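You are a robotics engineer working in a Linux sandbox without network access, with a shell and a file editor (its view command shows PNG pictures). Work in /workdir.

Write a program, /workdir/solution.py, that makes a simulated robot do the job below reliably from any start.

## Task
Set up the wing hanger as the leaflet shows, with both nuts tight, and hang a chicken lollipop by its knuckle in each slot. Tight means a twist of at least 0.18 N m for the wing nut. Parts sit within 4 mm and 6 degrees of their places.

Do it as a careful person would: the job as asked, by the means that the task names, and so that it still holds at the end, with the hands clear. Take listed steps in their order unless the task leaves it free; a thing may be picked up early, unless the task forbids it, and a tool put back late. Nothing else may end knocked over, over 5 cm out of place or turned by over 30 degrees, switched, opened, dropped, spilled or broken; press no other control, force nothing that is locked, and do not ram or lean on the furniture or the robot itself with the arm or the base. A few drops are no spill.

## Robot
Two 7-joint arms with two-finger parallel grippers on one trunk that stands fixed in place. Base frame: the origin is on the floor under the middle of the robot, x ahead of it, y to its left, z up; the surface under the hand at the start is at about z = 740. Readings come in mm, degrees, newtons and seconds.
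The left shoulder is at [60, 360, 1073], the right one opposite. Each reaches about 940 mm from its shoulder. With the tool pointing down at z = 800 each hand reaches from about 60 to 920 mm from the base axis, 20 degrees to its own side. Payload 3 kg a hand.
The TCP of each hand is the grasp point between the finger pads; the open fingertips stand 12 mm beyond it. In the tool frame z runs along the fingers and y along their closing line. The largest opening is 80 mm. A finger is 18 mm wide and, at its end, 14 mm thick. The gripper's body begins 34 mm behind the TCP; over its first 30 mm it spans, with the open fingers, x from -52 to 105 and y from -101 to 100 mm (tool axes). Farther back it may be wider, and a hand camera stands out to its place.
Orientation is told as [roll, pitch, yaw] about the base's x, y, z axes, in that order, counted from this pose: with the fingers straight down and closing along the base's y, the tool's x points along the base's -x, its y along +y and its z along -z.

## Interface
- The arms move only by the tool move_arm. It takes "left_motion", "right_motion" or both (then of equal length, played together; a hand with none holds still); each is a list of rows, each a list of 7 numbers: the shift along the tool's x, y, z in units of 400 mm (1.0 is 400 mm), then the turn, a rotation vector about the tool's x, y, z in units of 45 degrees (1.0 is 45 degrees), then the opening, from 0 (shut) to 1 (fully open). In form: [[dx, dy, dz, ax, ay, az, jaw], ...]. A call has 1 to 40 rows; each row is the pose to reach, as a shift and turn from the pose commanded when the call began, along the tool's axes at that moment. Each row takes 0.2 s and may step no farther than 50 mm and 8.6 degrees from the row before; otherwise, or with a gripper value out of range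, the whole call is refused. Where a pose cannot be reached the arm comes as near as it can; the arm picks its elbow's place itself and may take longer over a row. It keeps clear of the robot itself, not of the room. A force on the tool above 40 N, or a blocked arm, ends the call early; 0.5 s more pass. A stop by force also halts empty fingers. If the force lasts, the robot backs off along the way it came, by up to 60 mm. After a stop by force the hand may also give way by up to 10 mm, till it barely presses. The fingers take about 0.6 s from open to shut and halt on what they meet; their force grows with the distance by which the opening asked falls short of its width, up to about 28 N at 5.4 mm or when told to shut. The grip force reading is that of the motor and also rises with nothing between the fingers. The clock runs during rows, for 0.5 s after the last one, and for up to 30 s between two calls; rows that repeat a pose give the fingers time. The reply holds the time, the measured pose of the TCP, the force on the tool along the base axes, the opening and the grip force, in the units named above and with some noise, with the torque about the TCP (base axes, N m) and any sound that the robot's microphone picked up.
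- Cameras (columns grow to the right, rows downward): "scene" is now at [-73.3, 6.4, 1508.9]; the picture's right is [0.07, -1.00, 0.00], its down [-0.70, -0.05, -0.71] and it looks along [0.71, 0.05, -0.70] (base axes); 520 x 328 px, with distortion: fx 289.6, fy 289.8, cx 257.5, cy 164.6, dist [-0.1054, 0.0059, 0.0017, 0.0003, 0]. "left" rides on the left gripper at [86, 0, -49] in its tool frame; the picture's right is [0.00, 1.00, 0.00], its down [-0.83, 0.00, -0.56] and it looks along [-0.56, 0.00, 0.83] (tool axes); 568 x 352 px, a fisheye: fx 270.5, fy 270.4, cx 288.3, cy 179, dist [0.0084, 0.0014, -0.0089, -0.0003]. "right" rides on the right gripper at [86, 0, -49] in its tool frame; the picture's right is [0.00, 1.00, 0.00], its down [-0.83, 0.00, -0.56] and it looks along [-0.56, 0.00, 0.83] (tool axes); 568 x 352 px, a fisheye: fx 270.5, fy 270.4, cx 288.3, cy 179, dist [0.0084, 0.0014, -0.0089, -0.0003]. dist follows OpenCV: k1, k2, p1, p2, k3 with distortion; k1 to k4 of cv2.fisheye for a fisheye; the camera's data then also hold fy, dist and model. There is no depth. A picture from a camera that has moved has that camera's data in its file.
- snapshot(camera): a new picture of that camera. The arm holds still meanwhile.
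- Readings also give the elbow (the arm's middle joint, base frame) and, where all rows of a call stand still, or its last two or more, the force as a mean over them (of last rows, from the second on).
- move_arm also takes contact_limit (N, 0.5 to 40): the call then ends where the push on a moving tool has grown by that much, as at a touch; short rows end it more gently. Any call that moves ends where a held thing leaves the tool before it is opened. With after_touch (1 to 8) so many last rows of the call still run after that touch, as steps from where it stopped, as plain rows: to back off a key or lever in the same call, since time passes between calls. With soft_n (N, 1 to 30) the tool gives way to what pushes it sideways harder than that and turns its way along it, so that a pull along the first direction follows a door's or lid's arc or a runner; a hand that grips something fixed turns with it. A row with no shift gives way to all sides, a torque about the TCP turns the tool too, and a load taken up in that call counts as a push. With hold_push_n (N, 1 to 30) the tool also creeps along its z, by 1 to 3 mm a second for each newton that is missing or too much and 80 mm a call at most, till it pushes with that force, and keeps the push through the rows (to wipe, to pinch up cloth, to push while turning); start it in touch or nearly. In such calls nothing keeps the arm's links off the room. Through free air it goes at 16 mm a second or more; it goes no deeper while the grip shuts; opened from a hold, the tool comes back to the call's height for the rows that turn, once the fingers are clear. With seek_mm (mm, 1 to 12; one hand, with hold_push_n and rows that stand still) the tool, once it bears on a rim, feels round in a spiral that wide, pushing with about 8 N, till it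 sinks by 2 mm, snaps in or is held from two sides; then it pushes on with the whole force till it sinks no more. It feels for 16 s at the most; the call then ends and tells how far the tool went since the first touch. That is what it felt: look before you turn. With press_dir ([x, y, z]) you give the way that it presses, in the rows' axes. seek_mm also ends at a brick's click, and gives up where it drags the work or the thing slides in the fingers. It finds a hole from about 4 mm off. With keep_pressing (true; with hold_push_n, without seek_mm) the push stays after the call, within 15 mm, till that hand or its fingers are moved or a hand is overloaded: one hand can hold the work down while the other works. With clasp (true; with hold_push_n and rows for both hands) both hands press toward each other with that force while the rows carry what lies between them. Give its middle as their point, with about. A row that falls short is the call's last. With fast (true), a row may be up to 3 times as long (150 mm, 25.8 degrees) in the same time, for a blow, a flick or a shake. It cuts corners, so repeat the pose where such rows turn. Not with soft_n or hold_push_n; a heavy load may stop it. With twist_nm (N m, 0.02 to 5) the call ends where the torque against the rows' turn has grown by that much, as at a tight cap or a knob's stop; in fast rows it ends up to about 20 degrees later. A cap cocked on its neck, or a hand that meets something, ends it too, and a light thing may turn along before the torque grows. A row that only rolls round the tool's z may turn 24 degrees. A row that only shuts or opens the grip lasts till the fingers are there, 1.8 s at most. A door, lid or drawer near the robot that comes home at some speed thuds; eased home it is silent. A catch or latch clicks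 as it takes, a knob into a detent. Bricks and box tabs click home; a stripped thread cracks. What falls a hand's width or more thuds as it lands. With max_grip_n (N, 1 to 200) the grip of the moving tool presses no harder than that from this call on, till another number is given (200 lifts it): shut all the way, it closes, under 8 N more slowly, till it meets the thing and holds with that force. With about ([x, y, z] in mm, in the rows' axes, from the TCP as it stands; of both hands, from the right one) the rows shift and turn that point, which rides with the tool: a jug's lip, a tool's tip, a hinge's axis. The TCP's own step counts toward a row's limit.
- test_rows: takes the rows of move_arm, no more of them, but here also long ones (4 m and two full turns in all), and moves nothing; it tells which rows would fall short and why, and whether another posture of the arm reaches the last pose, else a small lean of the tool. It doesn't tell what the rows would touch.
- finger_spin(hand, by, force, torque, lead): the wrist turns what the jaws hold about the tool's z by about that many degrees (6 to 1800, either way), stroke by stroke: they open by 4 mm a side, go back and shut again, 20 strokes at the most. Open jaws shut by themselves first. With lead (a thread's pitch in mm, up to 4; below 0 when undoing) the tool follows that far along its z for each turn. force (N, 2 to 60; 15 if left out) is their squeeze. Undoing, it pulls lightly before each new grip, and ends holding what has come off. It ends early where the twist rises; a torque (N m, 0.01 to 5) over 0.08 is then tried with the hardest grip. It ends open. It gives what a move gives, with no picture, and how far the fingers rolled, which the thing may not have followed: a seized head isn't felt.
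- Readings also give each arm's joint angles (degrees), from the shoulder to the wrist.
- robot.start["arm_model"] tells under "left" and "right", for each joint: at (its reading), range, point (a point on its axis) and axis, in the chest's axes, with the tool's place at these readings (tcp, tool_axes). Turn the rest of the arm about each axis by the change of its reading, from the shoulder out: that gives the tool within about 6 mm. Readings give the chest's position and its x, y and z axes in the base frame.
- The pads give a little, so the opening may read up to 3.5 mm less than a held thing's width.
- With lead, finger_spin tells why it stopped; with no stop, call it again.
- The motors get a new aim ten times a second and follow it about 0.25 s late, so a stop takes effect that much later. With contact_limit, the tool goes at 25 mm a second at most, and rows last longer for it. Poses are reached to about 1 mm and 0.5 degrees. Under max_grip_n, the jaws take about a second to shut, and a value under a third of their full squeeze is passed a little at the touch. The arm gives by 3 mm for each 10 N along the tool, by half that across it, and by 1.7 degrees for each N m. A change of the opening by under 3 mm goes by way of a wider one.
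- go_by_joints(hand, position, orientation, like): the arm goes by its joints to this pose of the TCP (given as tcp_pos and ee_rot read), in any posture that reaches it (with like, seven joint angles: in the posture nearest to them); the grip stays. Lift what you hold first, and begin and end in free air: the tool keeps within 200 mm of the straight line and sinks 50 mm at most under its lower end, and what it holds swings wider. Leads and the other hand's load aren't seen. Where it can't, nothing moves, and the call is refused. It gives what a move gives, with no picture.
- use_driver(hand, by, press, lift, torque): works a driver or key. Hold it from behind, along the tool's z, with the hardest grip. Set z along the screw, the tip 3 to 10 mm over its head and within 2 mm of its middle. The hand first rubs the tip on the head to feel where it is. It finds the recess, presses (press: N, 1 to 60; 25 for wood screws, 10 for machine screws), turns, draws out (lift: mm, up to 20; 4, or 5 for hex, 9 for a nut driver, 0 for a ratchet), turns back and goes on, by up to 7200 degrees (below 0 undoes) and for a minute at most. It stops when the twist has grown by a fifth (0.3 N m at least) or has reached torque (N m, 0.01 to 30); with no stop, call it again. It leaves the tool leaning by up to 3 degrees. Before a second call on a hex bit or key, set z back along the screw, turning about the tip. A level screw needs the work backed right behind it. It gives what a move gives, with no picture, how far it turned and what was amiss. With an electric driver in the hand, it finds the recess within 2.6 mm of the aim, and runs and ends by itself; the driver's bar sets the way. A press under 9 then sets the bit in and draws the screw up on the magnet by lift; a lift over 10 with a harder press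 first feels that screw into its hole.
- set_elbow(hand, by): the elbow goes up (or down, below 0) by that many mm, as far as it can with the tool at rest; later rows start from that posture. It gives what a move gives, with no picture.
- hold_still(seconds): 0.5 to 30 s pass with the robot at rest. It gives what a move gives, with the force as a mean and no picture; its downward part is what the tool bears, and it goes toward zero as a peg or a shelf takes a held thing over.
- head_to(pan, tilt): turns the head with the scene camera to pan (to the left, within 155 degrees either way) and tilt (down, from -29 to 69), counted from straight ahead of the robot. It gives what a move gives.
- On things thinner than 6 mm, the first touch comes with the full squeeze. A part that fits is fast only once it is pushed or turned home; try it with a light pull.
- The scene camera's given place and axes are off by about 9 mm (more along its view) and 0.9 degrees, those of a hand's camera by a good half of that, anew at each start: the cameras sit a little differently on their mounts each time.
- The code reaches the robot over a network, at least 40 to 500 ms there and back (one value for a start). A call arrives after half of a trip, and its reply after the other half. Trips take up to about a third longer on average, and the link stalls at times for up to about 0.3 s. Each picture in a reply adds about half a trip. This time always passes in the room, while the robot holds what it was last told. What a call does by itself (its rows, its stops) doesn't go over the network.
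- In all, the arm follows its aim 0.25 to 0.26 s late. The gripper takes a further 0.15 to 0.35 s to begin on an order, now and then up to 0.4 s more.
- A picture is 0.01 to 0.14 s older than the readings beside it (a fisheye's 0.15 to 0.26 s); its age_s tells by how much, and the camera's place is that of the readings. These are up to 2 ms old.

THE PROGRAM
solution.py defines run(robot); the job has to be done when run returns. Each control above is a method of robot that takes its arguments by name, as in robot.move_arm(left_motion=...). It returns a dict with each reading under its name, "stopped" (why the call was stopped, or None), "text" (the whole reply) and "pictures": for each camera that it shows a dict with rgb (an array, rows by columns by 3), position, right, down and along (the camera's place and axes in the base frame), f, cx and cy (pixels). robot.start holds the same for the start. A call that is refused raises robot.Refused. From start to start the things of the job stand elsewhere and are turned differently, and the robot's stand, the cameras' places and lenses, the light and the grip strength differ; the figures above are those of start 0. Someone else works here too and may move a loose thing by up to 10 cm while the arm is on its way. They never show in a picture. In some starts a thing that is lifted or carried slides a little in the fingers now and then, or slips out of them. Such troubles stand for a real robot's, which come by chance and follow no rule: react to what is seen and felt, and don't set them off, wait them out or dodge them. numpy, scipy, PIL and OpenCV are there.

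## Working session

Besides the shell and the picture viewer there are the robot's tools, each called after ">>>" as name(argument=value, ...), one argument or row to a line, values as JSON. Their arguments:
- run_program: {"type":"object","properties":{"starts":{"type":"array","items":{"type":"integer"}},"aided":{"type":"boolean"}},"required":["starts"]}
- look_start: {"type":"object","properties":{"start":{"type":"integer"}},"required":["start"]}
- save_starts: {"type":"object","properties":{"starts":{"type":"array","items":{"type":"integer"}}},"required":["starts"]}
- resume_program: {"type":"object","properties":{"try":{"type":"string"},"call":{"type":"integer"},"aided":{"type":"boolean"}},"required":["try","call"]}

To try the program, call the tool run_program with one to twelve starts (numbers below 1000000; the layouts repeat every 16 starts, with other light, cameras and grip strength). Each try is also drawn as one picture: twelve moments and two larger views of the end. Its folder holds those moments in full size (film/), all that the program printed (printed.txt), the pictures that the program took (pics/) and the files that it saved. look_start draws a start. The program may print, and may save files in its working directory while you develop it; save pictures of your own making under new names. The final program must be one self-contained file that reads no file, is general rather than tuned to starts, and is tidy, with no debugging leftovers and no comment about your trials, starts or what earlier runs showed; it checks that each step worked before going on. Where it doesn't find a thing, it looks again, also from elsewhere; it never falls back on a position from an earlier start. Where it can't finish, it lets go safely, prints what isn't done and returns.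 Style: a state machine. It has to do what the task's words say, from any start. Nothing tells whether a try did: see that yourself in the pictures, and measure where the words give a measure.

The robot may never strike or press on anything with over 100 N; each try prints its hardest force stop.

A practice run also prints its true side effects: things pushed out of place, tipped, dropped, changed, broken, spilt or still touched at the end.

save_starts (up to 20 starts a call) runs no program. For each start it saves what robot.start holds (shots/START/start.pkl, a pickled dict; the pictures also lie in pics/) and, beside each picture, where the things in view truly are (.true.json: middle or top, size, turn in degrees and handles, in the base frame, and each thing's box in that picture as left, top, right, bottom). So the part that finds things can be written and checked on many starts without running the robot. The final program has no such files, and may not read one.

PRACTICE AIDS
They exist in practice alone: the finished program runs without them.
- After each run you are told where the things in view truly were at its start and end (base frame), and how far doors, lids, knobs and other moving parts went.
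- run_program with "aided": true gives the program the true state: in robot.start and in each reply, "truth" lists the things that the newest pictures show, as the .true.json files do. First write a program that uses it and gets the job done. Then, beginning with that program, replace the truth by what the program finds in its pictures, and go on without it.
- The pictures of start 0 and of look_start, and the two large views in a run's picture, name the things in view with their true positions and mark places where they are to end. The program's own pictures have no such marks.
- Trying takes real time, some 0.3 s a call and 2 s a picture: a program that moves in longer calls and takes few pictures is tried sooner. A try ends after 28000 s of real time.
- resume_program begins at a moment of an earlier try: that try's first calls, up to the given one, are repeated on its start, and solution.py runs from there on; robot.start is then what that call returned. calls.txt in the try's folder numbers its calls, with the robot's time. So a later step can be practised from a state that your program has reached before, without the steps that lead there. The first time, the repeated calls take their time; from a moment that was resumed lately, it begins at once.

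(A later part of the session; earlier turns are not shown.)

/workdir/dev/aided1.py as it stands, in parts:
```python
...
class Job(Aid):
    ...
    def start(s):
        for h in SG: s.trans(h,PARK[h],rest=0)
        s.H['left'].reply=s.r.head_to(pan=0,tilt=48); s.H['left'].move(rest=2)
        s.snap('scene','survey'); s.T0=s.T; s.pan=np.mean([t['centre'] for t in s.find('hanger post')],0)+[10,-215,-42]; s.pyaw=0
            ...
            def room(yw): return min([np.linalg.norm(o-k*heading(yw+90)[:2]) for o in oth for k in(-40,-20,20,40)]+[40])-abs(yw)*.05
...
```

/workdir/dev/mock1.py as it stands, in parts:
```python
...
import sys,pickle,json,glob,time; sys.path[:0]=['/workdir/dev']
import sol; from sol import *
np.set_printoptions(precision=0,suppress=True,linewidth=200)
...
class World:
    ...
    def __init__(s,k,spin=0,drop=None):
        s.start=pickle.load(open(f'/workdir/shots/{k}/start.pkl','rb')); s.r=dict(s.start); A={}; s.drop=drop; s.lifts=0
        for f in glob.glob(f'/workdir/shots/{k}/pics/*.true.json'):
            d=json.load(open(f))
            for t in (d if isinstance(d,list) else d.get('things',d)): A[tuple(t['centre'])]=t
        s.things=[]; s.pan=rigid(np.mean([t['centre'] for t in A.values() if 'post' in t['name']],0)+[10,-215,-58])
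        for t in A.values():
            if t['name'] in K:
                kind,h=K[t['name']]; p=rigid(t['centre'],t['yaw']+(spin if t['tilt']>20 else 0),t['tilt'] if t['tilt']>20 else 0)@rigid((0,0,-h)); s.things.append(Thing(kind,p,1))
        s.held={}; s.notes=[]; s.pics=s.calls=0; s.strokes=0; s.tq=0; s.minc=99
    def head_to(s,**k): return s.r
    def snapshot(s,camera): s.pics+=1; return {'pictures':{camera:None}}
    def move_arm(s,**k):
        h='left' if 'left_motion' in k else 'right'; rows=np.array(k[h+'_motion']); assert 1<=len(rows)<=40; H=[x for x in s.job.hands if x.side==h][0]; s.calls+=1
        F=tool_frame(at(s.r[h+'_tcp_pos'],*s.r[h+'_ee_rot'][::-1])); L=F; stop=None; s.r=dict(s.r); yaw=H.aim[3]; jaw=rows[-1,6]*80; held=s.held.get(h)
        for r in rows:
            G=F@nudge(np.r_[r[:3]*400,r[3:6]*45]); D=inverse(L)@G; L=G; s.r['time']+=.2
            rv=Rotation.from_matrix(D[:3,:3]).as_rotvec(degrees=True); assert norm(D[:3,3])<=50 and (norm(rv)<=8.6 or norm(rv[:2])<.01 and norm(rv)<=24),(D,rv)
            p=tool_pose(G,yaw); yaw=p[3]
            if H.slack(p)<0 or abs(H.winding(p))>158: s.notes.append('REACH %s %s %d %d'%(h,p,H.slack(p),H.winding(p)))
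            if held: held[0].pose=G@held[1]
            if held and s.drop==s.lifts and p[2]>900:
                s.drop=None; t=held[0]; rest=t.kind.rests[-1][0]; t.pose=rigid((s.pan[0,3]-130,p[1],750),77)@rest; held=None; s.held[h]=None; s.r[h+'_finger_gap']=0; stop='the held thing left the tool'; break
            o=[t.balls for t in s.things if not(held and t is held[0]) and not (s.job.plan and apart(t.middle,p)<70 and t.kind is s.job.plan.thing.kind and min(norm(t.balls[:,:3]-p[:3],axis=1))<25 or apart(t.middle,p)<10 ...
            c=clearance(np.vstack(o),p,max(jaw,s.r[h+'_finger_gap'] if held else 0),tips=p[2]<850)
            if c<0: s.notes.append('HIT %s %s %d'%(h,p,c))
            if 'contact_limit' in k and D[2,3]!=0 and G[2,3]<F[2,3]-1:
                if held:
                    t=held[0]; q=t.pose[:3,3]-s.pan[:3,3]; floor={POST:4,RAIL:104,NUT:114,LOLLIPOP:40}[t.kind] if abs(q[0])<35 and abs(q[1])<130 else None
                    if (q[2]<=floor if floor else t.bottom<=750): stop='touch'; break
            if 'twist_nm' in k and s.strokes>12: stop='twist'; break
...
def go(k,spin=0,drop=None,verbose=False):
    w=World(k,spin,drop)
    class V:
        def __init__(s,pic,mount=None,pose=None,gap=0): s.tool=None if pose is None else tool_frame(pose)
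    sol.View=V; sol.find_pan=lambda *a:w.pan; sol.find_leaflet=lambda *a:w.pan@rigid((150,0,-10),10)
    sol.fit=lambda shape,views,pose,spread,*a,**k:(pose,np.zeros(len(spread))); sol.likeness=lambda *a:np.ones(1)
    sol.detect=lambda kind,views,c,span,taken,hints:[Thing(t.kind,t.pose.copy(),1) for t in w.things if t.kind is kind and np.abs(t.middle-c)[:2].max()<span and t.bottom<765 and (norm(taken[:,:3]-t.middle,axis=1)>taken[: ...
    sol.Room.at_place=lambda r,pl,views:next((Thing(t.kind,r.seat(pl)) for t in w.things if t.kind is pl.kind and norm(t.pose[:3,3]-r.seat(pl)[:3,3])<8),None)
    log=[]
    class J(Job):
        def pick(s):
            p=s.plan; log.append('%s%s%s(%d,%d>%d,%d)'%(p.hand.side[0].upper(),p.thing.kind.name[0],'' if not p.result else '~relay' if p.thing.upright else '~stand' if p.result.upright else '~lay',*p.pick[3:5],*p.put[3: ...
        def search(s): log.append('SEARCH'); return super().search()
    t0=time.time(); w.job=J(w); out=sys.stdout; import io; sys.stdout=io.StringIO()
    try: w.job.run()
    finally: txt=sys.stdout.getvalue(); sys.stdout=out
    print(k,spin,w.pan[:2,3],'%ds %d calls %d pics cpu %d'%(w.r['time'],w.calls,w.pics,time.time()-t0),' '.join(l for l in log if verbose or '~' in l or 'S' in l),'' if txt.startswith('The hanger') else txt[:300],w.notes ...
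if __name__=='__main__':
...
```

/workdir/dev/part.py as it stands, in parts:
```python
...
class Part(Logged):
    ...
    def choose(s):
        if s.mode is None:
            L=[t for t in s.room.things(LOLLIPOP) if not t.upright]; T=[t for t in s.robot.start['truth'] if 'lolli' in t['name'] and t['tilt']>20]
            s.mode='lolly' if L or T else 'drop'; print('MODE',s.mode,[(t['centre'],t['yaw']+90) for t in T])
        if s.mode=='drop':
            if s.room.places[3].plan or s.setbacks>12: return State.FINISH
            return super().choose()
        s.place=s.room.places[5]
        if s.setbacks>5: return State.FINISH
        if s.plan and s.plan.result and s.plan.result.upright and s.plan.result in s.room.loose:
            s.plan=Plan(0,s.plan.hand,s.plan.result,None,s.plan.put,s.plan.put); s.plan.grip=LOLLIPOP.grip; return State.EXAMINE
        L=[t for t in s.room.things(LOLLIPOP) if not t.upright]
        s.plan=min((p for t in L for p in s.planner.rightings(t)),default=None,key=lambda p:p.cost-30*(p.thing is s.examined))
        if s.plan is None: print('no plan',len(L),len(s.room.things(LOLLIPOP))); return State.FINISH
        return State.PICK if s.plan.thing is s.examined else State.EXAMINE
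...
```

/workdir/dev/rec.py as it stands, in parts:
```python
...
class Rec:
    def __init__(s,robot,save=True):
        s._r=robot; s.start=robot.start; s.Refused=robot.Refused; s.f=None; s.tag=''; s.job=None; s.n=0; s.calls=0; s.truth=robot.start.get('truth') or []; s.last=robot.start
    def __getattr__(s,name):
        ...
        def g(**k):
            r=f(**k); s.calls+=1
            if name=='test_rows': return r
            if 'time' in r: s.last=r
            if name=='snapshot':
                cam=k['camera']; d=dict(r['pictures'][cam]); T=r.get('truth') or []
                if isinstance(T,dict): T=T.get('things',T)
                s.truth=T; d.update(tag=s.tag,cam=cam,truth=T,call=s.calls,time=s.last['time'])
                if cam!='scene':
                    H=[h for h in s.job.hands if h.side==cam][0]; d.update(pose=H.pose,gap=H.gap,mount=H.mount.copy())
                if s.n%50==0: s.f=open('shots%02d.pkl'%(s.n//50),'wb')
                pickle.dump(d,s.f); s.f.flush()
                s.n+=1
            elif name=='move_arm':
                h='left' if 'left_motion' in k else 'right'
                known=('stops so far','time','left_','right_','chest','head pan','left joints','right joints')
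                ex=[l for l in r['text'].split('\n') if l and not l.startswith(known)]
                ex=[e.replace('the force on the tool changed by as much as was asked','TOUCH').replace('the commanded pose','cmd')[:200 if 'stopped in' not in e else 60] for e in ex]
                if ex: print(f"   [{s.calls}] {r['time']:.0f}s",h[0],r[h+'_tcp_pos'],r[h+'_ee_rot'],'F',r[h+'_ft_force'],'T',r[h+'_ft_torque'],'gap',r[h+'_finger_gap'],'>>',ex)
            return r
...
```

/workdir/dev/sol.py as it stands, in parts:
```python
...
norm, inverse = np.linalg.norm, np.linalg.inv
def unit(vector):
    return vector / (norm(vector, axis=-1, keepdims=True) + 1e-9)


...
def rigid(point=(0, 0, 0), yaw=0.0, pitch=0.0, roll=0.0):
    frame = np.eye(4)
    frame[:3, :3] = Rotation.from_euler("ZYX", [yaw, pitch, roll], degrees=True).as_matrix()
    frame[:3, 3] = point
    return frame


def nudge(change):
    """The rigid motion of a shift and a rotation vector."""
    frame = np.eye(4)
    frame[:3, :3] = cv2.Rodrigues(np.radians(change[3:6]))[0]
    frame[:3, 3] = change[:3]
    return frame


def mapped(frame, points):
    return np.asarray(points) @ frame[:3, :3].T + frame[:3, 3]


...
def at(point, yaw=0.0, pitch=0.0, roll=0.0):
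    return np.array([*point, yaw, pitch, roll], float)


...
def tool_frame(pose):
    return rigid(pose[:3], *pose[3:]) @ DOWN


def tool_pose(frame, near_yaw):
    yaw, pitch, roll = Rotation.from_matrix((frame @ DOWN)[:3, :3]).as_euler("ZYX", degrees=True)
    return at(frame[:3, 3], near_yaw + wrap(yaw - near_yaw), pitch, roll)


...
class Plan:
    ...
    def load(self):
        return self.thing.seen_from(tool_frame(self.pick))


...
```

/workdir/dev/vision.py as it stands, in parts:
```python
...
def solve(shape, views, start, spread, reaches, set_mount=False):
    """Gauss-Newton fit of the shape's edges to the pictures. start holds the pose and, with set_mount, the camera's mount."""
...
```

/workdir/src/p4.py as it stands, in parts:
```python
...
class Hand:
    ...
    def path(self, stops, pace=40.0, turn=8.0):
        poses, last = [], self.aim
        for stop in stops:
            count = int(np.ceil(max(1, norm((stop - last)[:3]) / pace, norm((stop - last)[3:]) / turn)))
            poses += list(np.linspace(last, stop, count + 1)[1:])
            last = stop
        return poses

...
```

```bash
cd /workdir; cat runs/020_start15/log.txt
```

```text
start [ 533.  256. 1023.    0.    0.    0.] E [ 102.  346. 1397.] J [  6.  -7.   6. 135.   1.  53.  12.] 
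 [ 340.  381. 1031.    0.    0.    0.] E [-129.  363. 1338.] J [ -1. -50.  -4. 167.  -3.  63.  -2.] 
 [540. 324. 898.   0.   0.   0.] E [ 171.  352. 1379.] J [  4.   6.   0. 141.  -0.  34.   4.] 
 [541. 324. 900. -23.  -5.  -0.] E [ 166.  352. 1383.] J [  2.   4.   2. 144.   4.  26. -22.] 
 [540. 324. 900. -46. -11.  -0.] E [ 163.  354. 1383.] J [ -1.   4.   5. 146.  18.  23. -58.] 
 [541. 324. 900. -68. -17.   0.] E [ 166.  359. 1383.] J [ -4.   4.   7. 144.  32.  28. -94.] 
 [542. 324. 900. -91. -22.   0.] E [ 176.  367. 1375.] J [  -8.    7.    7.  139.   34.   40. -119.] 
wait [541. 324. 900. -91. -22.   0.] E [ 176.  367. 1375.] J [  -8.    7.    7.  139.   34.   40. -119.] 
 [542. 324. 900. -45. -11.   0.] E [ 163.  355. 1384.] J [ -1.   4.   5. 146.  18.  23. -57.] 
 [542. 324. 900.   0.   0.   0.] E [ 171.  352. 1380.] J [  4.   5.   0. 141.  -0.  34.   4.] 
wait [541. 324. 900.   0.   0.   0.] E [ 171.  352. 1380.] J [  4.   5.   0. 141.  -0.  34.   4.] 
 [442. 352. 966.   0.   0.   0.] E [  32.  362. 1397.] J [  2. -19.  -1. 157.  -1.  43.   2.] 
 [ 340.  378. 1032.    0.    0.    0.] E [-126.  360. 1342.] J [ -1. -49.  -3. 167.  -3.  63.  -1.] 
set 200 [ 340.  378. 1032.    0.    0.    0.] E [-126.  360. 1342.] J [ -1. -49.  -3. 167.  -3.  63.  -1.] 
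    ['time: 29.4', 'left hand out of reach, approached as far as the arm can: row 1']
set 200 [ 340.  378. 1032.    0.    0.    0.] E [-126.  360. 1342.] J [ -1. -49.  -3. 167.  -3.  63.  -1.] 
    ['time: 30.4', 'left hand out of reach, approached as far as the arm can: row 1']
 [540. 327. 903.   0.   0.   0.] E [ 171.  356. 1379.] J [  4.   5.   0. 141.  -0.  34.   4.] 
 [541. 324. 900. -91. -22.   0.] E [ 178.  364. 1377.] J [  -8.    7.    7.  139.   34.   40. -119.] 
set 200 [541. 324. 900. -91. -22.   0.] E [ 178.  364. 1377.] J [  -8.    7.    7.  139.   34.   40. -119.] 
    ['time: 38.2', 'left hand out of reach, approached as far as the arm can: row 1']
 [541. 324. 831. -91. -22.   0.] E [ 228.  369. 1354.] J [  -8.   17.    9.  138.   40.   32. -126.] 
 [541. 325. 900. -91. -22.   0.] E [ 177.  369. 1380.] J [  -8.    7.    7.  139.   34.   40. -119.] 
 [544. 314. 907. -61.  -5.   0.] E [ 164.  355. 1384.] J [ -0.   4.   5. 142.   8.  31. -63.] 
 [548. 304. 914. -31.  11.   0.] E [ 189.  346. 1375.] J [  5.   9.   3. 131.  -6.  50. -18.] 
 [551. 293. 921.  -0.  28.  -0.] E [ 235.  342. 1347.] J [  5.  18.   2. 115.   3.  74.   5.] 
 [553. 282. 927.  30.  44.   0.] E [ 268.  359. 1325.] J [  1.  25.  -0. 106.  21.  88.  22.] 
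 [557. 272. 934.  60.  60.   0.] E [ 268.  382. 1324.] J [ -5.  25.  -1. 112.  44.  90.  33.] 
 [560. 263. 940.  91.  77.   1.] E [ 246.  394. 1340.] J [-11.  20.  -0. 127.  74.  85.  32.] 
set 200 [560. 262. 939.  91.  77.   1.] E [ 244.  395. 1340.] J [-11.  20.  -0. 127.  74.  85.  32.] 
    ['time: 53.9', 'left hand out of reach, approached as far as the arm can: row 1']
 [560. 263. 899.  90.  77.   0.] E [ 267.  400. 1323.] J [-11.  26.   0. 126.  74.  84.  28.] 
 [560. 262. 914.  60.  51.  -0.] E [ 260.  366. 1332.] J [ -2.  23.  -2. 116.  42.  80.  34.] 
 [560. 262. 927.  30.  26.   0.] E [ 227.  341. 1354.] J [  7.  16.  -1. 118.  16.  68.  27.] 
 [560. 262. 941.  -0.   0.   0.] E [ 162.  339. 1384.] J [ 11.   4.   0. 134.  -0.  41.  11.] 
set 200 [560. 262. 940.  -0.   0.   0.] E [ 162.  339. 1384.] J [ 11.   4.   0. 134.  -0.  41.  11.] 
    ['time: 61.9', 'left hand out of reach, approached as far as the arm can: row 1']
 [560. 261. 941.  30.  26.   0.] E [ 219.  342. 1357.] J [  7.  15.  -1. 118.  16.  70.  28.] 
 [560. 262. 940.  60.  51.  -0.] E [ 246.  369. 1342.] J [ -1.  20.  -2. 115.  42.  82.  36.] 
 [560. 262. 940.  90.  77.  -0.] E [ 245.  391. 1343.] J [-10.  20.  -1. 127.  74.  85.  32.] 
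 [560. 262. 940.  -0.   0.   0.] E [ 164.  341. 1380.] J [ 10.   4.   1. 134.  -0.  42.  11.] 
 [ 339.  381. 1030.   -0.    0.    0.] E [-129.  385. 1337.] J [  3. -50.  -8. 167.  -7.  63.   1.] 
set 200 [ 339.  381. 1030.   -0.    0.    0.] E [-129.  385. 1337.] J [  3. -50.  -8. 167.  -7.  63.   1.] 
    ['time: 76.0', 'left hand out of reach, approached as far as the arm can: row 1']
 [682. 101. 978.   0.   0.   0.] E [ 264.  287. 1321.] J [18. 27.  6. 95. -3. 58. 24.] 
 [681. 100. 980. -60.   0.   0.] E [ 266.  300. 1317.] J [ 10.  27.  15.  95.  -8.  59. -32.] 
 [ 680.  100.  980. -120.    0.   -0.] E [ 273.  313. 1315.] J [  2.  28.  24.  95. -13.  59. -90.] 
 [680. 100. 980. -30.   0.  -0.] E [ 266.  291. 1315.] J [14. 27. 10. 95. -5. 59. -4.] 
 [680. 100. 980.  60.   0.   0.] E [ 255.  273. 1319.] J [26. 26. -3. 95.  2. 58. 82.] 
 [681. 100. 980.  -0.   0.   0.] E [ 263.  283. 1318.] J [18. 27.  6. 95. -3. 59. 24.] 
roll [680.  99. 980. -90.   0.   0.] E [ 271.  307. 1318.] J [  6.  28.  19.  95. -10.  59. -62.] 
roll [680. 100. 980.  90.   0.   0.] E [ 255.  262. 1318.] J [ 30.  27.  -8.  95.   4.  58. 110.] 
roll [680. 100. 981.  -0.  -0.   0.] E [ 261.  286. 1322.] J [18. 26.  6. 96. -3. 58. 24.] 
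 [ 339.  379. 1030.    0.   -0.    0.] E [-129.  376. 1341.] J [  3. -50.  -7. 167.  -6.  63.   1.] 
set -40 [ 339.  379. 1030.    0.   -0.    0.] E [-116.  518. 1298.] J [ 31. -58. -34. 165. -31.  70.  22.] 
    ['time: 104.4']
set -40 [ 339.  380. 1030.    0.   -0.    0.] E [-100.  574. 1261.] J [ 41. -65. -43. 164. -40.  77.  30.] 
    ['time: 105.6']
set 200 [ 339.  379. 1030.    0.    0.    0.] E [-130.  409. 1334.] J [  9. -51. -13. 167. -12.  64.   6.] 
    ['time: 107.3', 'left hand out of reach, approached as far as the arm can: row 1']
```

```bash
cd /workdir; python3 - <<'E'
s=open('dev/rec.py').read()
s=s.replace("""                known=(""","""                if not hasattr(s,'jf'): s.jf=open('joints.txt','w',buffering=1)
                print(s.calls,s.tag.split()[0],h[0],*r[h+'_tcp_pos'],*r[h+'_ee_rot'][::-1],'E',*r[h+'_elbow'],'J',*r[h+'_joint angles'],file=s.jf)
                known=(""")
s=s.replace("""'gap',r[h+'_finger_gap'],'>>',ex)""","""'gap',r[h+'_finger_gap'],'Ey',r[h+'_elbow'][1],'>>',ex)""")
s=s.replace("known=('stops so far',","known=('hardest','stops so far',")
open('dev/rec.py','w').write(s)
s=open('dev/part.py').read()
s=s.replace("if s.setbacks>5: return","if s.setbacks>0: return")
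open('dev/part.py','w').write(s)
E
cat > solution.py <<'E'
import sys, traceback; sys.path.insert(0,'/workdir/dev')
import main as m, part
def run(robot):
    out=sys.stdout; sys.stdout=open('log.txt','w',buffering=1)
    try: j=m.run(robot,part.Part); print('undone',[p.name for p in j.room.places if not p.filled][:2],'setbacks',j.setbacks,file=out)
    except Exception: traceback.print_exc(file=sys.stdout); print('CRASH',file=out)
    sys.stdout=out
E
cp solution.py dev/stub_part.py
```

```text
(no output)
```

>>> run_program(
  starts=[34],
  aided=true,
)

```text
start 34: the program ran to its end; ended at 2 s after 1 calls; force stops 0; side effects: none; picture: runs/021_start34/film.png
truly, at the start (base frame, mm): hanger post middle [635.0, 175.0, 808.0], turned -90.0 degrees; hanger post middle [705.0, 175.0, 808.0], turned -90.0 degrees; slotted rail middle [522.0, -42.0, 761.0], turned 86.0 degrees; chicken lollipop middle [501.0, -444.0, 782.0], turned -100.0 degrees; chicken lollipop middle [605.0, -512.0, 754.0], turned -36.0 degrees; chicken lollipop middle [653.0, -350.0, 796.0], turned -90.0 degrees; chicken lollipop middle [902.0, -427.0, 754.0], turned -38.0 degrees; chicken lollipop middle [519.0, -280.0, 796.0], turned -90.0 degrees; chicken lollipop middle [586.0, -280.0, 796.0], turned -90.0 degrees; chicken lollipop middle [648.0, -222.0, 792.0], turned -172.0 degrees; chicken lollipop middle [706.0, -283.0, 796.0], turned 172.0 degrees; wing nut middle [514.0, 159.0, 760.0], turned -160.0 degrees; wing nut middle [461.0, 263.0, 760.0], turned 24.0 degrees; steel dish middle [620.0, -315.0, 756.0], turned -90.0 degrees; yellow prep board middle [620.0, -40.0, 755.0], turned -90.0 degrees; drip pan middle [680.0, -40.0, 766.0], turned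 -90.0 degrees
truly, at the end (base frame, mm): hanger post middle [635.0, 175.0, 808.0], turned -90.0 degrees; hanger post middle [705.0, 175.0, 808.0], turned -90.0 degrees; slotted rail middle [522.0, -42.0, 761.0], turned 86.0 degrees; chicken lollipop middle [501.0, -444.0, 782.0], turned -100.0 degrees; chicken lollipop middle [605.0, -512.0, 754.0], turned -36.0 degrees; chicken lollipop middle [653.0, -350.0, 796.0], turned -90.0 degrees; chicken lollipop middle [902.0, -427.0, 754.0], turned -38.0 degrees; chicken lollipop middle [519.0, -280.0, 796.0], turned -90.0 degrees; chicken lollipop middle [586.0, -280.0, 796.0], turned -90.0 degrees; chicken lollipop middle [648.0, -222.0, 792.0], turned -172.0 degrees; chicken lollipop middle [706.0, -283.0, 796.0], turned 172.0 degrees; wing nut middle [514.0, 159.0, 760.0], turned -160.0 degrees; wing nut middle [461.0, 263.0, 760.0], turned 24.0 degrees; yellow prep board middle [620.0, -40.0, 755.0], turned -90.0 degrees; drip pan middle [680.0, -40.0, 766.0], turned -90.0 degrees; steel dish middle [620.0, -315.0, 756.0], turned -90.0 degrees
CRASH
```

```bash
cd /workdir; cat runs/021_start34/log.txt
```

```text
0s [0] CALIBRATE  
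Traceback (most recent call last):
  File "solution.py", line 5, in run
    try: j=m.run(robot,part.Part); print('undone',[p.name for p in j.room.places if not p.filled][:2],'setbacks',j.setbacks,file=out)
           ~~~~~^^^^^^^^^^^^^^^^^
  File "/workdir/dev/main.py", line 49, in run
    try: j.run()
         ~~~~~^^
  File "/workdir/dev/sol.py", line 1127, in run
    state = getattr(self, state.name.lower())()
  File "/workdir/dev/main.py", line 17, in g
    s.before(n); r=f(); s.after(n); return r
                   ~^^
  File "/workdir/dev/sol.py", line 1140, in calibrate
    hand.move(hand.rest_pose, jaw=OPEN)
    ~~~~~~~~~^^^^^^^^^^^^^^^^^^^^^^^^^^
  File "/workdir/dev/sol.py", line 752, in move
    if not self.try_move(*stops, **options):
           ~~~~~~~~~~~~~^^^^^^^^^^^^^^^^^^^
  File "/workdir/dev/sol.py", line 749, in try_move
    return self.send(poses, self.jaw if jaw is None else jaw, **options)
           ~~~~~~~~~^^^^^^^^^^^^^^^^^^^^^^^^^^^^^^^^^^^^^^^^^^^^^^^^^^^^
  File "/workdir/dev/sol.py", line 730, in send
    self.reply = self.robot.move_arm(**{f"{self.side}_motion": self.rows(poses[:count], jaw)}, **options)
                 ~~~~~~~~~~~~~~~~~~~^^^^^^^^^^^^^^^^^^^^^^^^^^^^^^^^^^^^^^^^^^^^^^^^^^^^^^^^^^^^^^^^^^^^^
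  File "/workdir/dev/rec.py", line 25, in g
    print(s.calls,s.tag.split()[0],h[0],*r[h+'_tcp_pos'],*r[h+'_ee_rot'][::-1],'E',*r[h+'_elbow'],'J',*r[h+'_joint angles'],file=s.jf)
    ~~~~~^^^^^^^^^^^^^^^^^^^^^^^^^^^^^^^^^^^^^^^^^^^^^^^^^^^^^^^^^^^^^^^^^^^^^^^^^^^^^^^^^^^^^^^^^^^^^^^^^^^^^^^^^^^^^^^^^^^^^^^^^^^^^
AttributeError: 'function' object has no attribute 'write'
```

```bash
cd /workdir; python3 - <<'E'
s=open('dev/rec.py').read()
s=s.replace("                if not hasattr(s,'jf'): s.jf=open('joints.txt','w',buffering=1)\n","")
s=s.replace("s._r=robot; ","s._r=robot; s.jf=open('joints.txt','w',buffering=1); ")
open('dev/rec.py','w').write(s)
E
```

```text
(no output)
```

>>> run_program(
  starts=[34],
  aided=true,
)

```text
start 34: the program ran to its end; ended at 254 s after 95 calls; force stops 0; side effects: none; picture: runs/022_start34/film.png
truly, at the start (base frame, mm): hanger post middle [635.0, 175.0, 808.0], turned -90.0 degrees; hanger post middle [705.0, 175.0, 808.0], turned -90.0 degrees; slotted rail middle [522.0, -42.0, 761.0], turned 86.0 degrees; chicken lollipop middle [501.0, -444.0, 782.0], turned -100.0 degrees; chicken lollipop middle [605.0, -512.0, 754.0], turned -36.0 degrees; chicken lollipop middle [653.0, -350.0, 796.0], turned -90.0 degrees; chicken lollipop middle [902.0, -427.0, 754.0], turned -38.0 degrees; chicken lollipop middle [519.0, -280.0, 796.0], turned -90.0 degrees; chicken lollipop middle [586.0, -280.0, 796.0], turned -90.0 degrees; chicken lollipop middle [648.0, -222.0, 792.0], turned -172.0 degrees; chicken lollipop middle [706.0, -283.0, 796.0], turned 172.0 degrees; wing nut middle [514.0, 159.0, 760.0], turned -160.0 degrees; wing nut middle [461.0, 263.0, 760.0], turned 24.0 degrees;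 steel dish middle [620.0, -315.0, 756.0], turned -90.0 degrees; yellow prep board middle [620.0, -40.0, 755.0], turned -90.0 degrees; drip pan middle [680.0, -40.0, 766.0], turned -90.0 degrees
truly, at the end (base frame, mm): hanger post middle [635.0, 175.0, 808.0], turned -90.0 degrees; hanger post middle [705.0, 175.0, 808.0], turned -90.0 degrees; slotted rail middle [522.0, -42.0, 761.0], turned 86.0 degrees; chicken lollipop middle [501.0, -444.0, 782.0], turned -100.0 degrees; chicken lollipop middle [605.0, -512.0, 754.0], turned -36.0 degrees; chicken lollipop middle [653.0, -350.0, 796.0], turned -90.0 degrees; chicken lollipop middle [546.0, 294.0, 764.0], turned 2.0 degrees; chicken lollipop middle [519.0, -280.0, 796.0], turned -90.0 degrees; chicken lollipop middle [586.0, -280.0, 796.0], turned -90.0 degrees; chicken lollipop middle [648.0, -222.0, 792.0], turned -172.0 degrees; chicken lollipop middle [706.0, -283.0, 796.0], turned 172.0 degrees; wing nut middle [514.0, 159.0, 760.0], turned -160.0 degrees; wing nut middle [461.0, 263.0, 760.0], turned 24.0 degrees; steel dish middle [620.0, -315.0, 756.0], turned -90.0 degrees
undone ['the right post', 'the left post'] setbacks 1
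```

```bash
cd /workdir; tail -12 runs/022_start34/log.txt; awk '{if($3=="l") printf "%s %s  %d %d %d  %d %d %d  E %d %d %d J %d %d %d %d %d %d %d\n",$1,$2,$4,$5,$6,$7,$8,$9,$11,$12,$13,$15,$16,$17,$18,$19,$20,$21}' runs/022_start34/joints.txt
```

```text
   [73] 200s r [888.8, -444.5, 762.1] [0.0, -23.9, 34.3] F [-0.3, 0.8, 0.9] T [0.0, -0.01, 0.0] gap 54.0 Ey -467.4 >> ['stopped in row 6 (right hand): TOUCH; cmd now lies on the ro']
205s [76] SET_DOWN  
   [78] 217s r [547.9, 271.5, 773.3] [-0.3, -24.3, 75.0] F [-0.2, 0.4, 0.6] T [-0.01, 0.01, -0.02] gap 35.4 Ey -186.2 >> ['stopped in row 12 (right hand): TOUCH; cmd now lies on the r']
221s [81] EXAMINE the lollipop in far slot 1 
   score 1.07 err [0.4 0.9 1.2] tilt 99/99
231s [86] PICK  left stand [547.8 327.4 759.5 -92.5 -22.9 0.0] > [545.6 300.6 825.6 90.0 77.0 0.0] cost 6
   [87] 239s l [546.5, 327.8, 863.6] [0.1, -21.8, -90.4] F [0.7, 0.1, -0.1] T [-0.01, -0.01, -0.01] gap 35.7 Ey 472.2 >> ['the left forearm leant on something, up to 59 N', 'stopped in row 14 (left hand): the arm was blocked (forearm ']
the lollipop in far slot 1: the left arm stopped: stopped in row 14 (left hand): the arm was blocked (forearm on something outside); the commanded pose is now the measured one
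239s [87] RECOVER  
249s [94] FINISH  
Not done: the right post, the left post, the rail, the right wing nut, the left wing nut, the lollipop in far slot 1, the lollipop in far slot 2, the lollipop in far slot 3, the lollipop in far slot 4, the lollipop in near slot 1, the lollipop in near slot 2, the lollipop in near slot 3, the lollipop in near slot 4
END 253s calls 95 pics 36 setbacks 1
2 calibrate  336 377 1029  0 0 0  E -135 399 1334 J 6 -51 -10 167 -9 63 3
21 calibrate  640 -12 989  0 0 0  E 258 249 1310 J 26 29 7 89 -4 61 35
23 calibrate  630 -60 916  20 0 22  E 294 171 1193 J 39 53 0 57 -11 88 61
25 calibrate  668 35 910  74 9 0  E 276 249 1291 J 27 33 -1 95 13 50 92
27 calibrate  657 15 898  0 19 0  E 326 243 1222 J 20 48 10 70 1 79 28
29 calibrate  580 -4 900  0 -22 0  E 216 240 1337 J 39 22 -5 120 -29 21 62
31 calibrate  636 75 913  -20 0 -21  E 282 336 1310 J -3 30 28 106 11 46 -6
33 calibrate  678 75 915  -85 -5 0  E 301 326 1290 J -1 35 29 97 -15 49 -52
35 calibrate  342 380 1031  0 0 0  E -116 278 1337 J -19 -50 14 166 12 63 -15
36 survey  626 216 938  0 0 0  E 230 366 1352 J -17 18 33 118 -13 46 23
38 survey  624 134 939  0 0 0  E 249 345 1339 J -9 22 33 113 -16 49 32
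40 survey  489 229 941  0 9 0  E 133 334 1389 J -19 0 35 138 4 51 12
42 survey  492 312 940  0 9 0  E 128 345 1393 J -24 -3 29 141 3 51 3
44 survey  490 64 943  0 9 0  E 198 325 1368 J -10 13 44 125 -4 53 36
46 survey  490 -19 942  0 10 0  E 237 305 1342 J 0 22 43 114 -10 56 47
48 survey  340 381 1030  0 0 0  E -120 283 1335 J -17 -50 13 166 11 63 -14
83 examine  526 343 862  0 0 0  E 191 377 1374 J -22 9 23 143 -8 27 8
85 examine  525 262 863  0 0 0  E 197 359 1368 J -15 10 25 142 -9 28 18
87 pick  546 327 863  -90 -21 0  E 198 472 1346 J -61 23 58 139 3 29 -98
88 recover  546 327 863  -90 -21 0  E 198 472 1346 J -61 23 58 139 3 29 -98
89 recover  546 327 863  -90 -21 0  E 198 472 1346 J -61 23 58 139 3 29 -98
90 recover  547 327 921  -90 -21 0  E 162 433 1372 J -73 14 71 139 12 37 -102
91 recover  526 313 941  0 10 0  E 159 387 1384 J -64 7 70 134 -7 53 11
93 recover  525 229 938  0 10 0  E 180 393 1374 J -53 12 68 132 -11 53 23
95 finish  338 378 1028  0 0 0  E -99 191 1305 J -36 -56 31 165 28 69 -28
```

```bash
cd /workdir; grep -l "leant" runs/*/log.txt runs/*/printed.txt 2>/dev/null; cat > dev/kin.py <<'E'
import sys,pickle; sys.path[:0]=['/workdir/dev']
from sol import *
np.set_printoptions(precision=0,suppress=True,linewidth=200)
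ST=pickle.load(open('/workdir/shots/0/start.pkl','rb'))
class Arm:
    def __init__(s,side):
        m=ST['arm_model'][side]; s.q0=np.array(m['at']); s.P=np.array(m['point'])+ST['chest position']; s.A=unit(np.array(m['axis'])); s.R=np.array(m['range'])
        s.T=rigid(np.array(m['tcp'])+ST['chest position']); u,_,v=np.linalg.svd(np.array(m['tool_axes']).T); s.T[:3,:3]=u@v
    def fk(s,q):
        M=np.eye(4); P=[];A=[]
        for p,a,d in zip(s.P,s.A,q-s.q0):
            P.append(mapped(M,p)); A.append(M[:3,:3]@a); M=M@rigid(p)@nudge(np.r_[0,0,0,a*d])@rigid(-p)
        return M@s.T,np.array(P),np.array(A)
    def step(s,q,F,W=np.ones(7),lam=1e-3,n=3):
        for _ in range(n):
            T,P,A=s.fk(q); J=np.vstack([np.cross(A,T[:3,3]-P).T/1000,A.T])
            e=np.r_[(F-T)[:3,3]/1000,Rotation.from_matrix(F[:3,:3]@T[:3,:3].T).as_rotvec()]
            q=q+np.degrees(W*(J.T@np.linalg.solve(J*W@J.T+lam**2*np.eye(6),e)))
        return q
    def follow(s,q,a,b,**k):
        n=int(max(2,norm((b-a)[:3])/20,norm((b-a)[3:])/4))
        for p in np.linspace(a,b,n+1)[1:]: q=s.step(q,tool_frame(p),**k)
        return q
if __name__=='__main__':
    L=pickle.load(open('/workdir/runs/020_start15/elb.pkl','rb')); A=Arm('left')
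    pose=lambda r:at(r['left_tcp_pos'],*r['left_ee_rot'][::-1])
    for (k0,r0),(k,r) in zip(L,L[1:]):
        if 'elbow' in k: continue
        q=A.follow(np.array(r0['left_joint angles']),pose(r0),pose(r)); print(pose(r),np.array(r['left_joint angles']),q-r['left_joint angles'])
    D=[l.split() for l in open('/workdir/runs/022_start34/joints.txt') if l.split()[2]=='l']; D=[(np.array(l[3:9],float),np.array(l[14:21],float)) for l in D]
    for (p0,q0),(p,q) in zip(D,D[1:]): print(p,q,A.follow(q0,p0,p)-q)
E
python3 dev/kin.py
```

```text
runs/019_start34/log.txt
runs/019_start45/log.txt
runs/022_start34/log.txt
runs/009_start13/printed.txt
[540. 324. 898.   0.   0.   0.] [  4.   6.   0. 141.  -0.  34.   4.] [ 0.  0. -0. -0.  0. -0. -0.]
[541. 324. 900. -23.  -5.  -0.] [  2.   4.   2. 144.   4.  26. -22.] [-0.  0. -0. -0. -0.  0.  0.]
[540. 324. 900. -46. -11.  -0.] [ -1.   4.   5. 146.  18.  23. -58.] [ 0.  0. -0. -0. -0.  0. -0.]
[541. 324. 900. -68. -17.   0.] [ -4.   4.   7. 144.  32.  28. -94.] [-0. -0.  0.  0.  0. -0. -0.]
[542. 324. 900. -91. -22.   0.] [  -8.    7.    7.  139.   34.   40. -119.] [ 0.  0. -0. -0.  0. -0. -0.]
[541. 324. 900. -91. -22.   0.] [  -8.    7.    7.  139.   34.   40. -119.] [ 0.  0.  0. -0.  0. -0.  0.]
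[542. 324. 900. -45. -11.   0.] [ -1.   4.   5. 146.  18.  23. -57.] [ 0.  0. -0. -0.  0. -0.  0.]
[542. 324. 900.   0.   0.   0.] [  4.   5.   0. 141.  -0.  34.   4.] [ 0.  0. -0. -0.  0. -0. -0.]
[541. 324. 900.   0.   0.   0.] [  4.   5.   0. 141.  -0.  34.   4.] [-0.  0.  0. -0.  0. -0.  0.]
[442. 352. 966.   0.   0.   0.] [  2. -19.  -1. 157.  -1.  43.   2.] [ 0.  0. -0. -0.  0. -0.  0.]
[ 340.  378. 1032.    0.    0.    0.] [ -1. -49.  -3. 167.  -3.  63.  -1.] [ 0.  0. -0. -0. -0.  0.  0.]
[540. 327. 903.   0.   0.   0.] [  4.   5.   0. 141.  -0.  34.   4.] [ 0.  0. -0. -0.  0.  0.  0.]
[541. 324. 900. -91. -22.   0.] [  -8.    7.    7.  139.   34.   40. -119.] [ 0.  0. -0. -0.  0. -0. -0.]
[541. 324. 831. -91. -22.   0.] [  -8.   17.    9.  138.   40.   32. -126.] [ 0. -0. -0.  0.  0.  0. -0.]
[541. 325. 900. -91. -22.   0.] [  -8.    7.    7.  139.   34.   40. -119.] [ 0. -0. -0.  0.  0. -0. -0.]
[544. 314. 907. -61.  -6.   0.] [ -0.   4.   5. 142.   8.  31. -63.] [ 0.  0. -0. -0. -0. -0.  0.]
[548. 304. 914. -31.  11.   0.] [  5.   9.   3. 131.  -6.  50. -18.] [ 0.  0. -0. -0. -0. -0.  0.]
[551. 293. 921.  -0.  28.  -0.] [  5.  18.   2. 115.   3.  74.   5.] [ 0.  0. -0. -0.  0.  0. -0.]
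[553. 282. 927.  30.  44.   0.] [  1.  25.  -0. 106.  21.  88.  22.] [ 0.  0. -0. -0. -0.  0.  0.]
[557. 272. 934.  60.  60.   0.] [ -5.  25.  -1. 112.  44.  90.  33.] [ 0.  0. -0. -0.  0.  0. -0.]
[560. 263. 940.  91.  77.   1.] [-11.  20.  -0. 127.  74.  85.  32.] [ 0. -0. -0.  0.  0.  0. -0.]
[560. 263. 899.  90.  77.   0.] [-11.  26.   0. 126.  74.  84.  28.] [ 0.  0. -0. -0.  0.  0.  0.]
[560. 262. 914.  60.  51.  -0.] [ -2.  23.  -2. 116.  42.  80.  34.] [ 0. -0. -0. -0.  0.  0. -0.]
[560. 262. 927.  30.  26.   0.] [  7.  16.  -1. 118.  16.  68.  27.] [ 0. -0. -0. -0.  0. -0.  0.]
[560. 262. 941.  -0.   0.   0.] [ 11.   4.   0. 134.  -0.  41.  11.] [ 0. -0. -0.  0.  0. -0. -0.]
[560. 261. 941.  30.  26.   0.] [  7.  15.  -1. 118.  16.  70.  28.] [ 0. -0. -0. -0. -0.  0. -0.]
[560. 262. 940.  60.  51.  -0.] [ -1.  20.  -2. 115.  42.  82.  36.] [ 0.  0. -0.  0.  0.  0. -0.]
[560. 262. 940.  90.  77.  -0.] [-10.  20.  -1. 127.  74.  85.  32.] [ 0. -0. -0.  0.  0. -0. -0.]
[560. 262. 940.  -0.   0.   0.] [ 10.   4.   1. 134.  -0.  42.  11.] [ 0.  0. -0. -0.  0.  0. -0.]
[ 339.  381. 1030.   -0.    0.    0.] [  3. -50.  -8. 167.  -7.  63.   1.] [-2.  0.  2. -0.  1. -0. -1.]
[682. 101. 978.   0.   0.   0.] [18. 27.  6. 95. -3. 58. 24.] [ 1.  0. -1. -0.  0.  0. -0.]
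[681. 100. 980. -60.   0.   0.] [ 10.  27.  15.  95.  -8.  59. -32.] [ 0.  0.  0. -0. -0. -0.  0.]
[ 680.  100.  980. -120.    0.   -0.] [  2.  28.  24.  95. -13.  59. -90.] [ 0.  0. -0. -0.  0. -0. -0.]
[680. 100. 980. -30.   0.  -0.] [14. 27. 10. 95. -5. 59. -4.] [-0.  0.  0. -0. -0. -0.  0.]
[680. 100. 980.  60.   0.   0.] [26. 26. -3. 95.  2. 58. 82.] [ 0.  0. -0. -0.  0.  0. -0.]
[681. 100. 980.  -0.   0.   0.] [18. 27.  6. 95. -3. 59. 24.] [ 0. -0.  0. -0. -0. -0.  0.]
[680.  99. 980. -90.   0.   0.] [  6.  28.  19.  95. -10.  59. -62.] [-0.  0.  0. -0. -0. -0.  0.]
[680. 100. 980.  90.   0.   0.] [ 30.  27.  -8.  95.   4.  58. 110.] [ 0.  0.  0. -0.  0.  0. -0.]
[680. 100. 981.  -0.  -0.   0.] [18. 26.  6. 96. -3. 58. 24.] [ 0. -0. -0.  0.  0. -0.  0.]
[ 339.  379. 1030.    0.   -0.    0.] [  3. -50.  -7. 167.  -6.  63.   1.] [ 0. -0. -0. -0. -0.  0.  0.]
[640. -12. 990.   0.   0.   0.] [26. 29.  8. 90. -4. 61. 35.] [ 1. -0. -1. -0.  1. -0. -0.]
[631. -60. 916.  20.   0.  22.] [ 39.  53.   1.  57. -12.  89.  62.] [-0.  0.  0. -0. -0.  0.  0.]
[668.  35. 911.  75.  10.  -0.] [27. 34. -1. 95. 13. 50. 93.] [-0.  0.  0.  0. -0. -0.  0.]
[658.  15. 899.   0.  20.   0.] [20. 48. 11. 70.  1. 80. 28.] [-0.  0.  0. -0. -0.  0.  0.]
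[580.  -4. 900.   0. -22.  -0.] [ 40.  23.  -5. 120. -30.  22.  62.] [ 0. -0. -0. -0.  0.  0. -0.]
[636.  76. 914. -20.   0. -22.] [ -4.  30.  28. 107.  11.  46.  -7.] [-0.  0.  0. -0. -0. -0.  0.]
[679.  75. 915. -85.  -5.  -0.] [ -1.  35.  29.  98. -16.  49. -52.] [-0.  0.  0. -0. -0.  0.  0.]
[ 342.  381. 1032.   -0.    0.   -0.] [-19. -50.  15. 166.  13.  64. -15.] [-1. -0.  1. -0.  1.  0. -1.]
[626. 216. 939.  -0.  -0.   0.] [-18.  18.  33. 119. -14.  47.  24.] [-0.  0.  0. -0. -0. -0.  0.]
[624. 135. 940.  -0.  -0.   0.] [-10.  22.  34. 113. -16.  49.  32.] [-1.  0.  1. -0. -0. -0.  0.]
[490. 229. 941.  -0.  10.  -0.] [-20.  -1.  36. 139.   4.  52.  13.] [-1. -0.  1.  0.  0. -0. -0.]
[492. 313. 940.  -0.  10.  -0.] [-24.  -3.  30. 141.   3.  51.   3.] [-1. -0.  1. -0.  0. -0. -0.]
[490.  64. 944.  -0.  10.  -0.] [-11.  13.  45. 125.  -4.  54.  36.] [ 3. -0. -3. -0.  1.  0. -1.]
[491. -19. 942.  -0.  10.   0.] [ -0.  23.  43. 114. -11.  57.  48.] [-1.  0.  1. -0. -0.  0.  0.]
[ 340.  382. 1031.   -0.   -0.   -0.] [-18. -50.  14. 166.  12.  64. -15.] [-0. -0.  0. -0.  0.  0. -0.]
[527. 343. 862.   0.   0.   0.] [-22.  10.  23. 144.  -8.  28.   8.] [-2.  0.  2.  0. -1.  0.  1.]
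[525. 262. 864.   0.   0.   0.] [-15.  11.  26. 142. -10.  29.  19.] [-1.  0.  0. -0. -0. -0.  0.]
[546. 328. 864. -90. -22.   0.] [-62.  24.  58. 140.   4.  30. -98.] [ 0. -0. -0. -0.  0.  0. -0.]
[547. 328. 864. -90. -22.   0.] [-62.  24.  58. 140.   4.  30. -98.] [ 0.  0. -0. -0. -0. -0.  0.]
[547. 328. 864. -90. -22.   0.] [-62.  24.  58. 140.   4.  30. -98.] [ 0.  0. -0. -0. -0. -0.  0.]
[548. 327. 921. -90. -22.   0.] [ -74.   14.   72.  139.   13.   38. -103.] [-0.  0.  0. -0. -0.  0.  0.]
[526. 313. 941.   0.  10.   0.] [-65.   7.  71. 135.  -8.  53.  11.] [-2.  1.  2. -0. -1.  0.  1.]
[525. 230. 938.   0.  10.  -0.] [-53.  13.  69. 132. -11.  54.  24.] [-1.  1.  1. -0. -1.  0.  1.]
[ 339.  378. 1029.   -0.   -0.   -0.] [-36. -57.  32. 166.  29.  69. -28.] [-1. -1.  1. -0.  1.  1. -1.]
```

```bash
cd /workdir; grep -h "leant" runs/009_start13/printed.txt | head -3 | cut -c1-300; python3 - <<'E'
s=open('dev/mock1.py').read()
s=s.replace("import sol; from sol import *","import sol,kin; from sol import *\nARM={h:kin.Arm(h) for h in('left','right')}")
s=s.replace("s.minc=99\n","s.minc=99; s.ey=(0,); s.lo=999; s.q={h:np.array(s.r[h+'_joint angles']) for h in ARM}; s.lim=(999,); s.gbj=[]\n")
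s=s.replace("            p=tool_pose(G,yaw); yaw=p[3]\n","""            p=tool_pose(G,yaw); yaw=p[3]
            s.q[h]=ARM[h].step(ARM[h].step(s.q[h],G@nudge(np.r_[-D[:3,3]/2,-rv/2]),n=1),G,n=1); P=ARM[h].fk(s.q[h])[1]; s.r[h+'_joint angles']=list(s.q[h]); s.r[h+'_elbow']=list(P[3])
            m=np.minimum(s.q[h]-ARM[h].R[:,0],ARM[h].R[:,1]-s.q[h]); s.lim=min(s.lim,(int(m.min()),h[0],int(m.argmin())+1,s.calls))
            if h=='left': s.ey=max(s.ey,(int(P[3,1]),int(P[4,1]-s.pan[1,3]),s.calls,str(p))); s.lo=min(s.lo,int(P[3,1]))
""")
s=s.replace("""    def head_to(""","""    def go_by_joints(s,hand,position,orientation,like):
        F=tool_frame(at(position,*orientation[::-1])); A=ARM[hand]; q=A.step(np.array(like),F); q0=s.q[hand]; s.calls+=1
        s.gbj.append((s.calls,int(max(norm(A.fk(x)[0][:3,3]-F[:3,3]) for x in np.linspace(q0,q,7))),int(position[2]))); s.q[hand]=q; s.r=dict(s.r); s.r[hand+'_joint angles']=list(q); s.r['time']+=2; return s.r
    def head_to(""")
s=s.replace("len(w.notes) or '')","len(w.notes) or '','\\n     elbow',w.lo,w.ey,'wall-elbow',int(w.pan[1,3]+600-w.ey[0]),'limit',w.lim,w.gbj)")
open('dev/mock1.py','w').write(s)
E
(python3 dev/mock1.py "list(range(0,16,2))" > /tmp/a.txt &) ; python3 dev/mock1.py "list(range(1,16,2))" > /tmp/b.txt; sleep 20; cat /tmp/a.txt /tmp/b.txt
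```

```text
    >> ['the left forearm leant on something, up to 33 N', 'stops so far: 10, the hardest at 125 N', 'stopped in row 8 (left hand): the arm was blocked; the commanded pose is now the measured one']
    >> ['the left forearm leant on something, up to 12 N', 'stops so far: 11, the hardest at 125 N', 'stopped in row 3 (left hand): the arm was blocked; the commanded pose is now the measured one']
    >> ['the left forearm leant on something, up to 15 N', 'stops so far: 11, the hardest at 125 N']
0 0 [730.  60.] 818s 399 calls 119 pics cpu 33 Ln~stand(0,0>90,58) Ln~relay(31,0>0,0)    
     elbow 149 (565, 481, 95, '[595. 400. 766.  90.  58.   0.]') wall-elbow 95 limit (6, 'l', 7, 237) []
2 0 [680. -40.] 886s 425 calls 125 pics cpu 45 Rl~lay(144,0>0,0) Rl~stand(0,-22>-90,77) Rl~lay(-38,-24>90,-23) Ll~stand(-89,-22>90,77)    
     elbow 164 (478, 165, 399, '[510. -60. 905.  90.  77.   0.]') wall-elbow 82 limit (-11, 'r', 3, 424) []
4 0 [730. -90.] 832s 401 calls 119 pics cpu 40 Rl~lay(-5,0>90,0) Ll~stand(-89,-22>90,77)    
     elbow 173 (593, 517, 239, '[ 340.  380. 1030.    0.    0.    0.]') wall-elbow -83 limit (-7884, 'r', 1, 71) []
6 0 [680. -40.] 765s 374 calls 113 pics cpu 43     
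     elbow 146 (416, 419, 168, '[469. 333. 774. -89.   0.   0.]') wall-elbow 144 limit (-15, 'r', 3, 374) []
8 0 [680.  60.] 755s 371 calls 113 pics cpu 46     
     elbow 181 (635, 348, 371, '[ 365.  347. 1024.    0.    0.    0.]') wall-elbow 25 limit (-5, 'l', 7, 213) []
10 0 [580.  60.] 806s 397 calls 119 pics cpu 49 Rl~lay(-43,0>0,0) Rl~stand(0,-22>-90,77)    
     elbow 97 (390, 312, 89, '[455. 339. 774.  21.   0.   0.]') wall-elbow 270 limit (-9, 'r', 7, 368) []
12 0 [580.  10.] 811s 398 calls 119 pics cpu 49 Rl~lay(22,0>0,0) Rl~stand(0,-22>-90,77)    
     elbow 106 (396, 263, 57, '[605. 225. 838.  -0.   0.  -0.]') wall-elbow 214 limit (-12, 'r', 7, 368) []
14 0 [680.  10.] 860s 413 calls 122 pics cpu 46 Ln~stand(-91,0>90,58) Rl~lay(62,-24>60,-23) Ll~stand(-90,-22>90,77)    
     elbow 125 (561, 404, 391, '[510. 230. 826.  90.  77.   0.]') wall-elbow 49 limit (7, 'l', 4, 2) []
1 0 [580.  10.] 755s 372 calls 113 pics cpu 27     
     elbow 114 (415, 351, 369, '[ 362.  346. 1022.    0.    0.    0.]') wall-elbow 195 limit (-1, 'l', 4, 161) []
3 0 [730.  10.] 767s 374 calls 113 pics cpu 29     
     elbow 140 (397, 351, 2, '[ 362.  352. 1027.    0.    0.    0.]') wall-elbow 213 limit (6, 'r', 3, 97) []
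5 0 [580.  60.] 818s 398 calls 119 pics cpu 42 Rl~lay(9,0>90,0) Ll~stand(-90,-21>90,77)    
     elbow 142 (435, 402, 377, '[410. 280. 823.  90.  77.   0.]') wall-elbow 225 limit (3, 'l', 4, 364) []
7 0 [730.  10.] 794s 387 calls 116 pics cpu 44 Ln~relay(-69,0>0,0)    
     elbow 162 (469, 339, 89, '[615. 294. 774. -69.   0.   0.]') wall-elbow 141 limit (7, 'l', 4, 2) []
9 0 [630.  10.] 785s 385 calls 116 pics cpu 53 Ln~stand(0,0>90,58)    
     elbow 116 (491, 471, 172, '[460. 350. 766.  90.  58.   0.]') wall-elbow 119 limit (-1839, 'r', 1, 385) []
11 0 [730.  60.] 789s 386 calls 116 pics cpu 44 Ln~relay(-44,0>0,0)    
     elbow 162 (428, 273, 89, '[535. 275. 774. -44.   0.   0.]') wall-elbow 232 limit (7, 'l', 4, 2) []
13 0 [730. -40.] 830s 400 calls 119 pics cpu 46 Rl~lay(160,0>0,0) Rl~stand(0,-22>-90,77)    
     elbow 129 (404, 403, 162, '[601. 343. 862.   0.   0.   0.]') wall-elbow 156 limit (-16, 'r', 1, 356) []
15 0 [680. 110.] 849s 410 calls 122 pics cpu 51 Ln~stand(-6,0>90,58) Rl~lay(100,-12>0,-11) Rl~stand(0,-21>-90,77)    
     elbow 111 (609, 482, 172, '[545. 450. 766.  90.  58.   0.]') wall-elbow 101 limit (1, 'l', 7, 234) []
```

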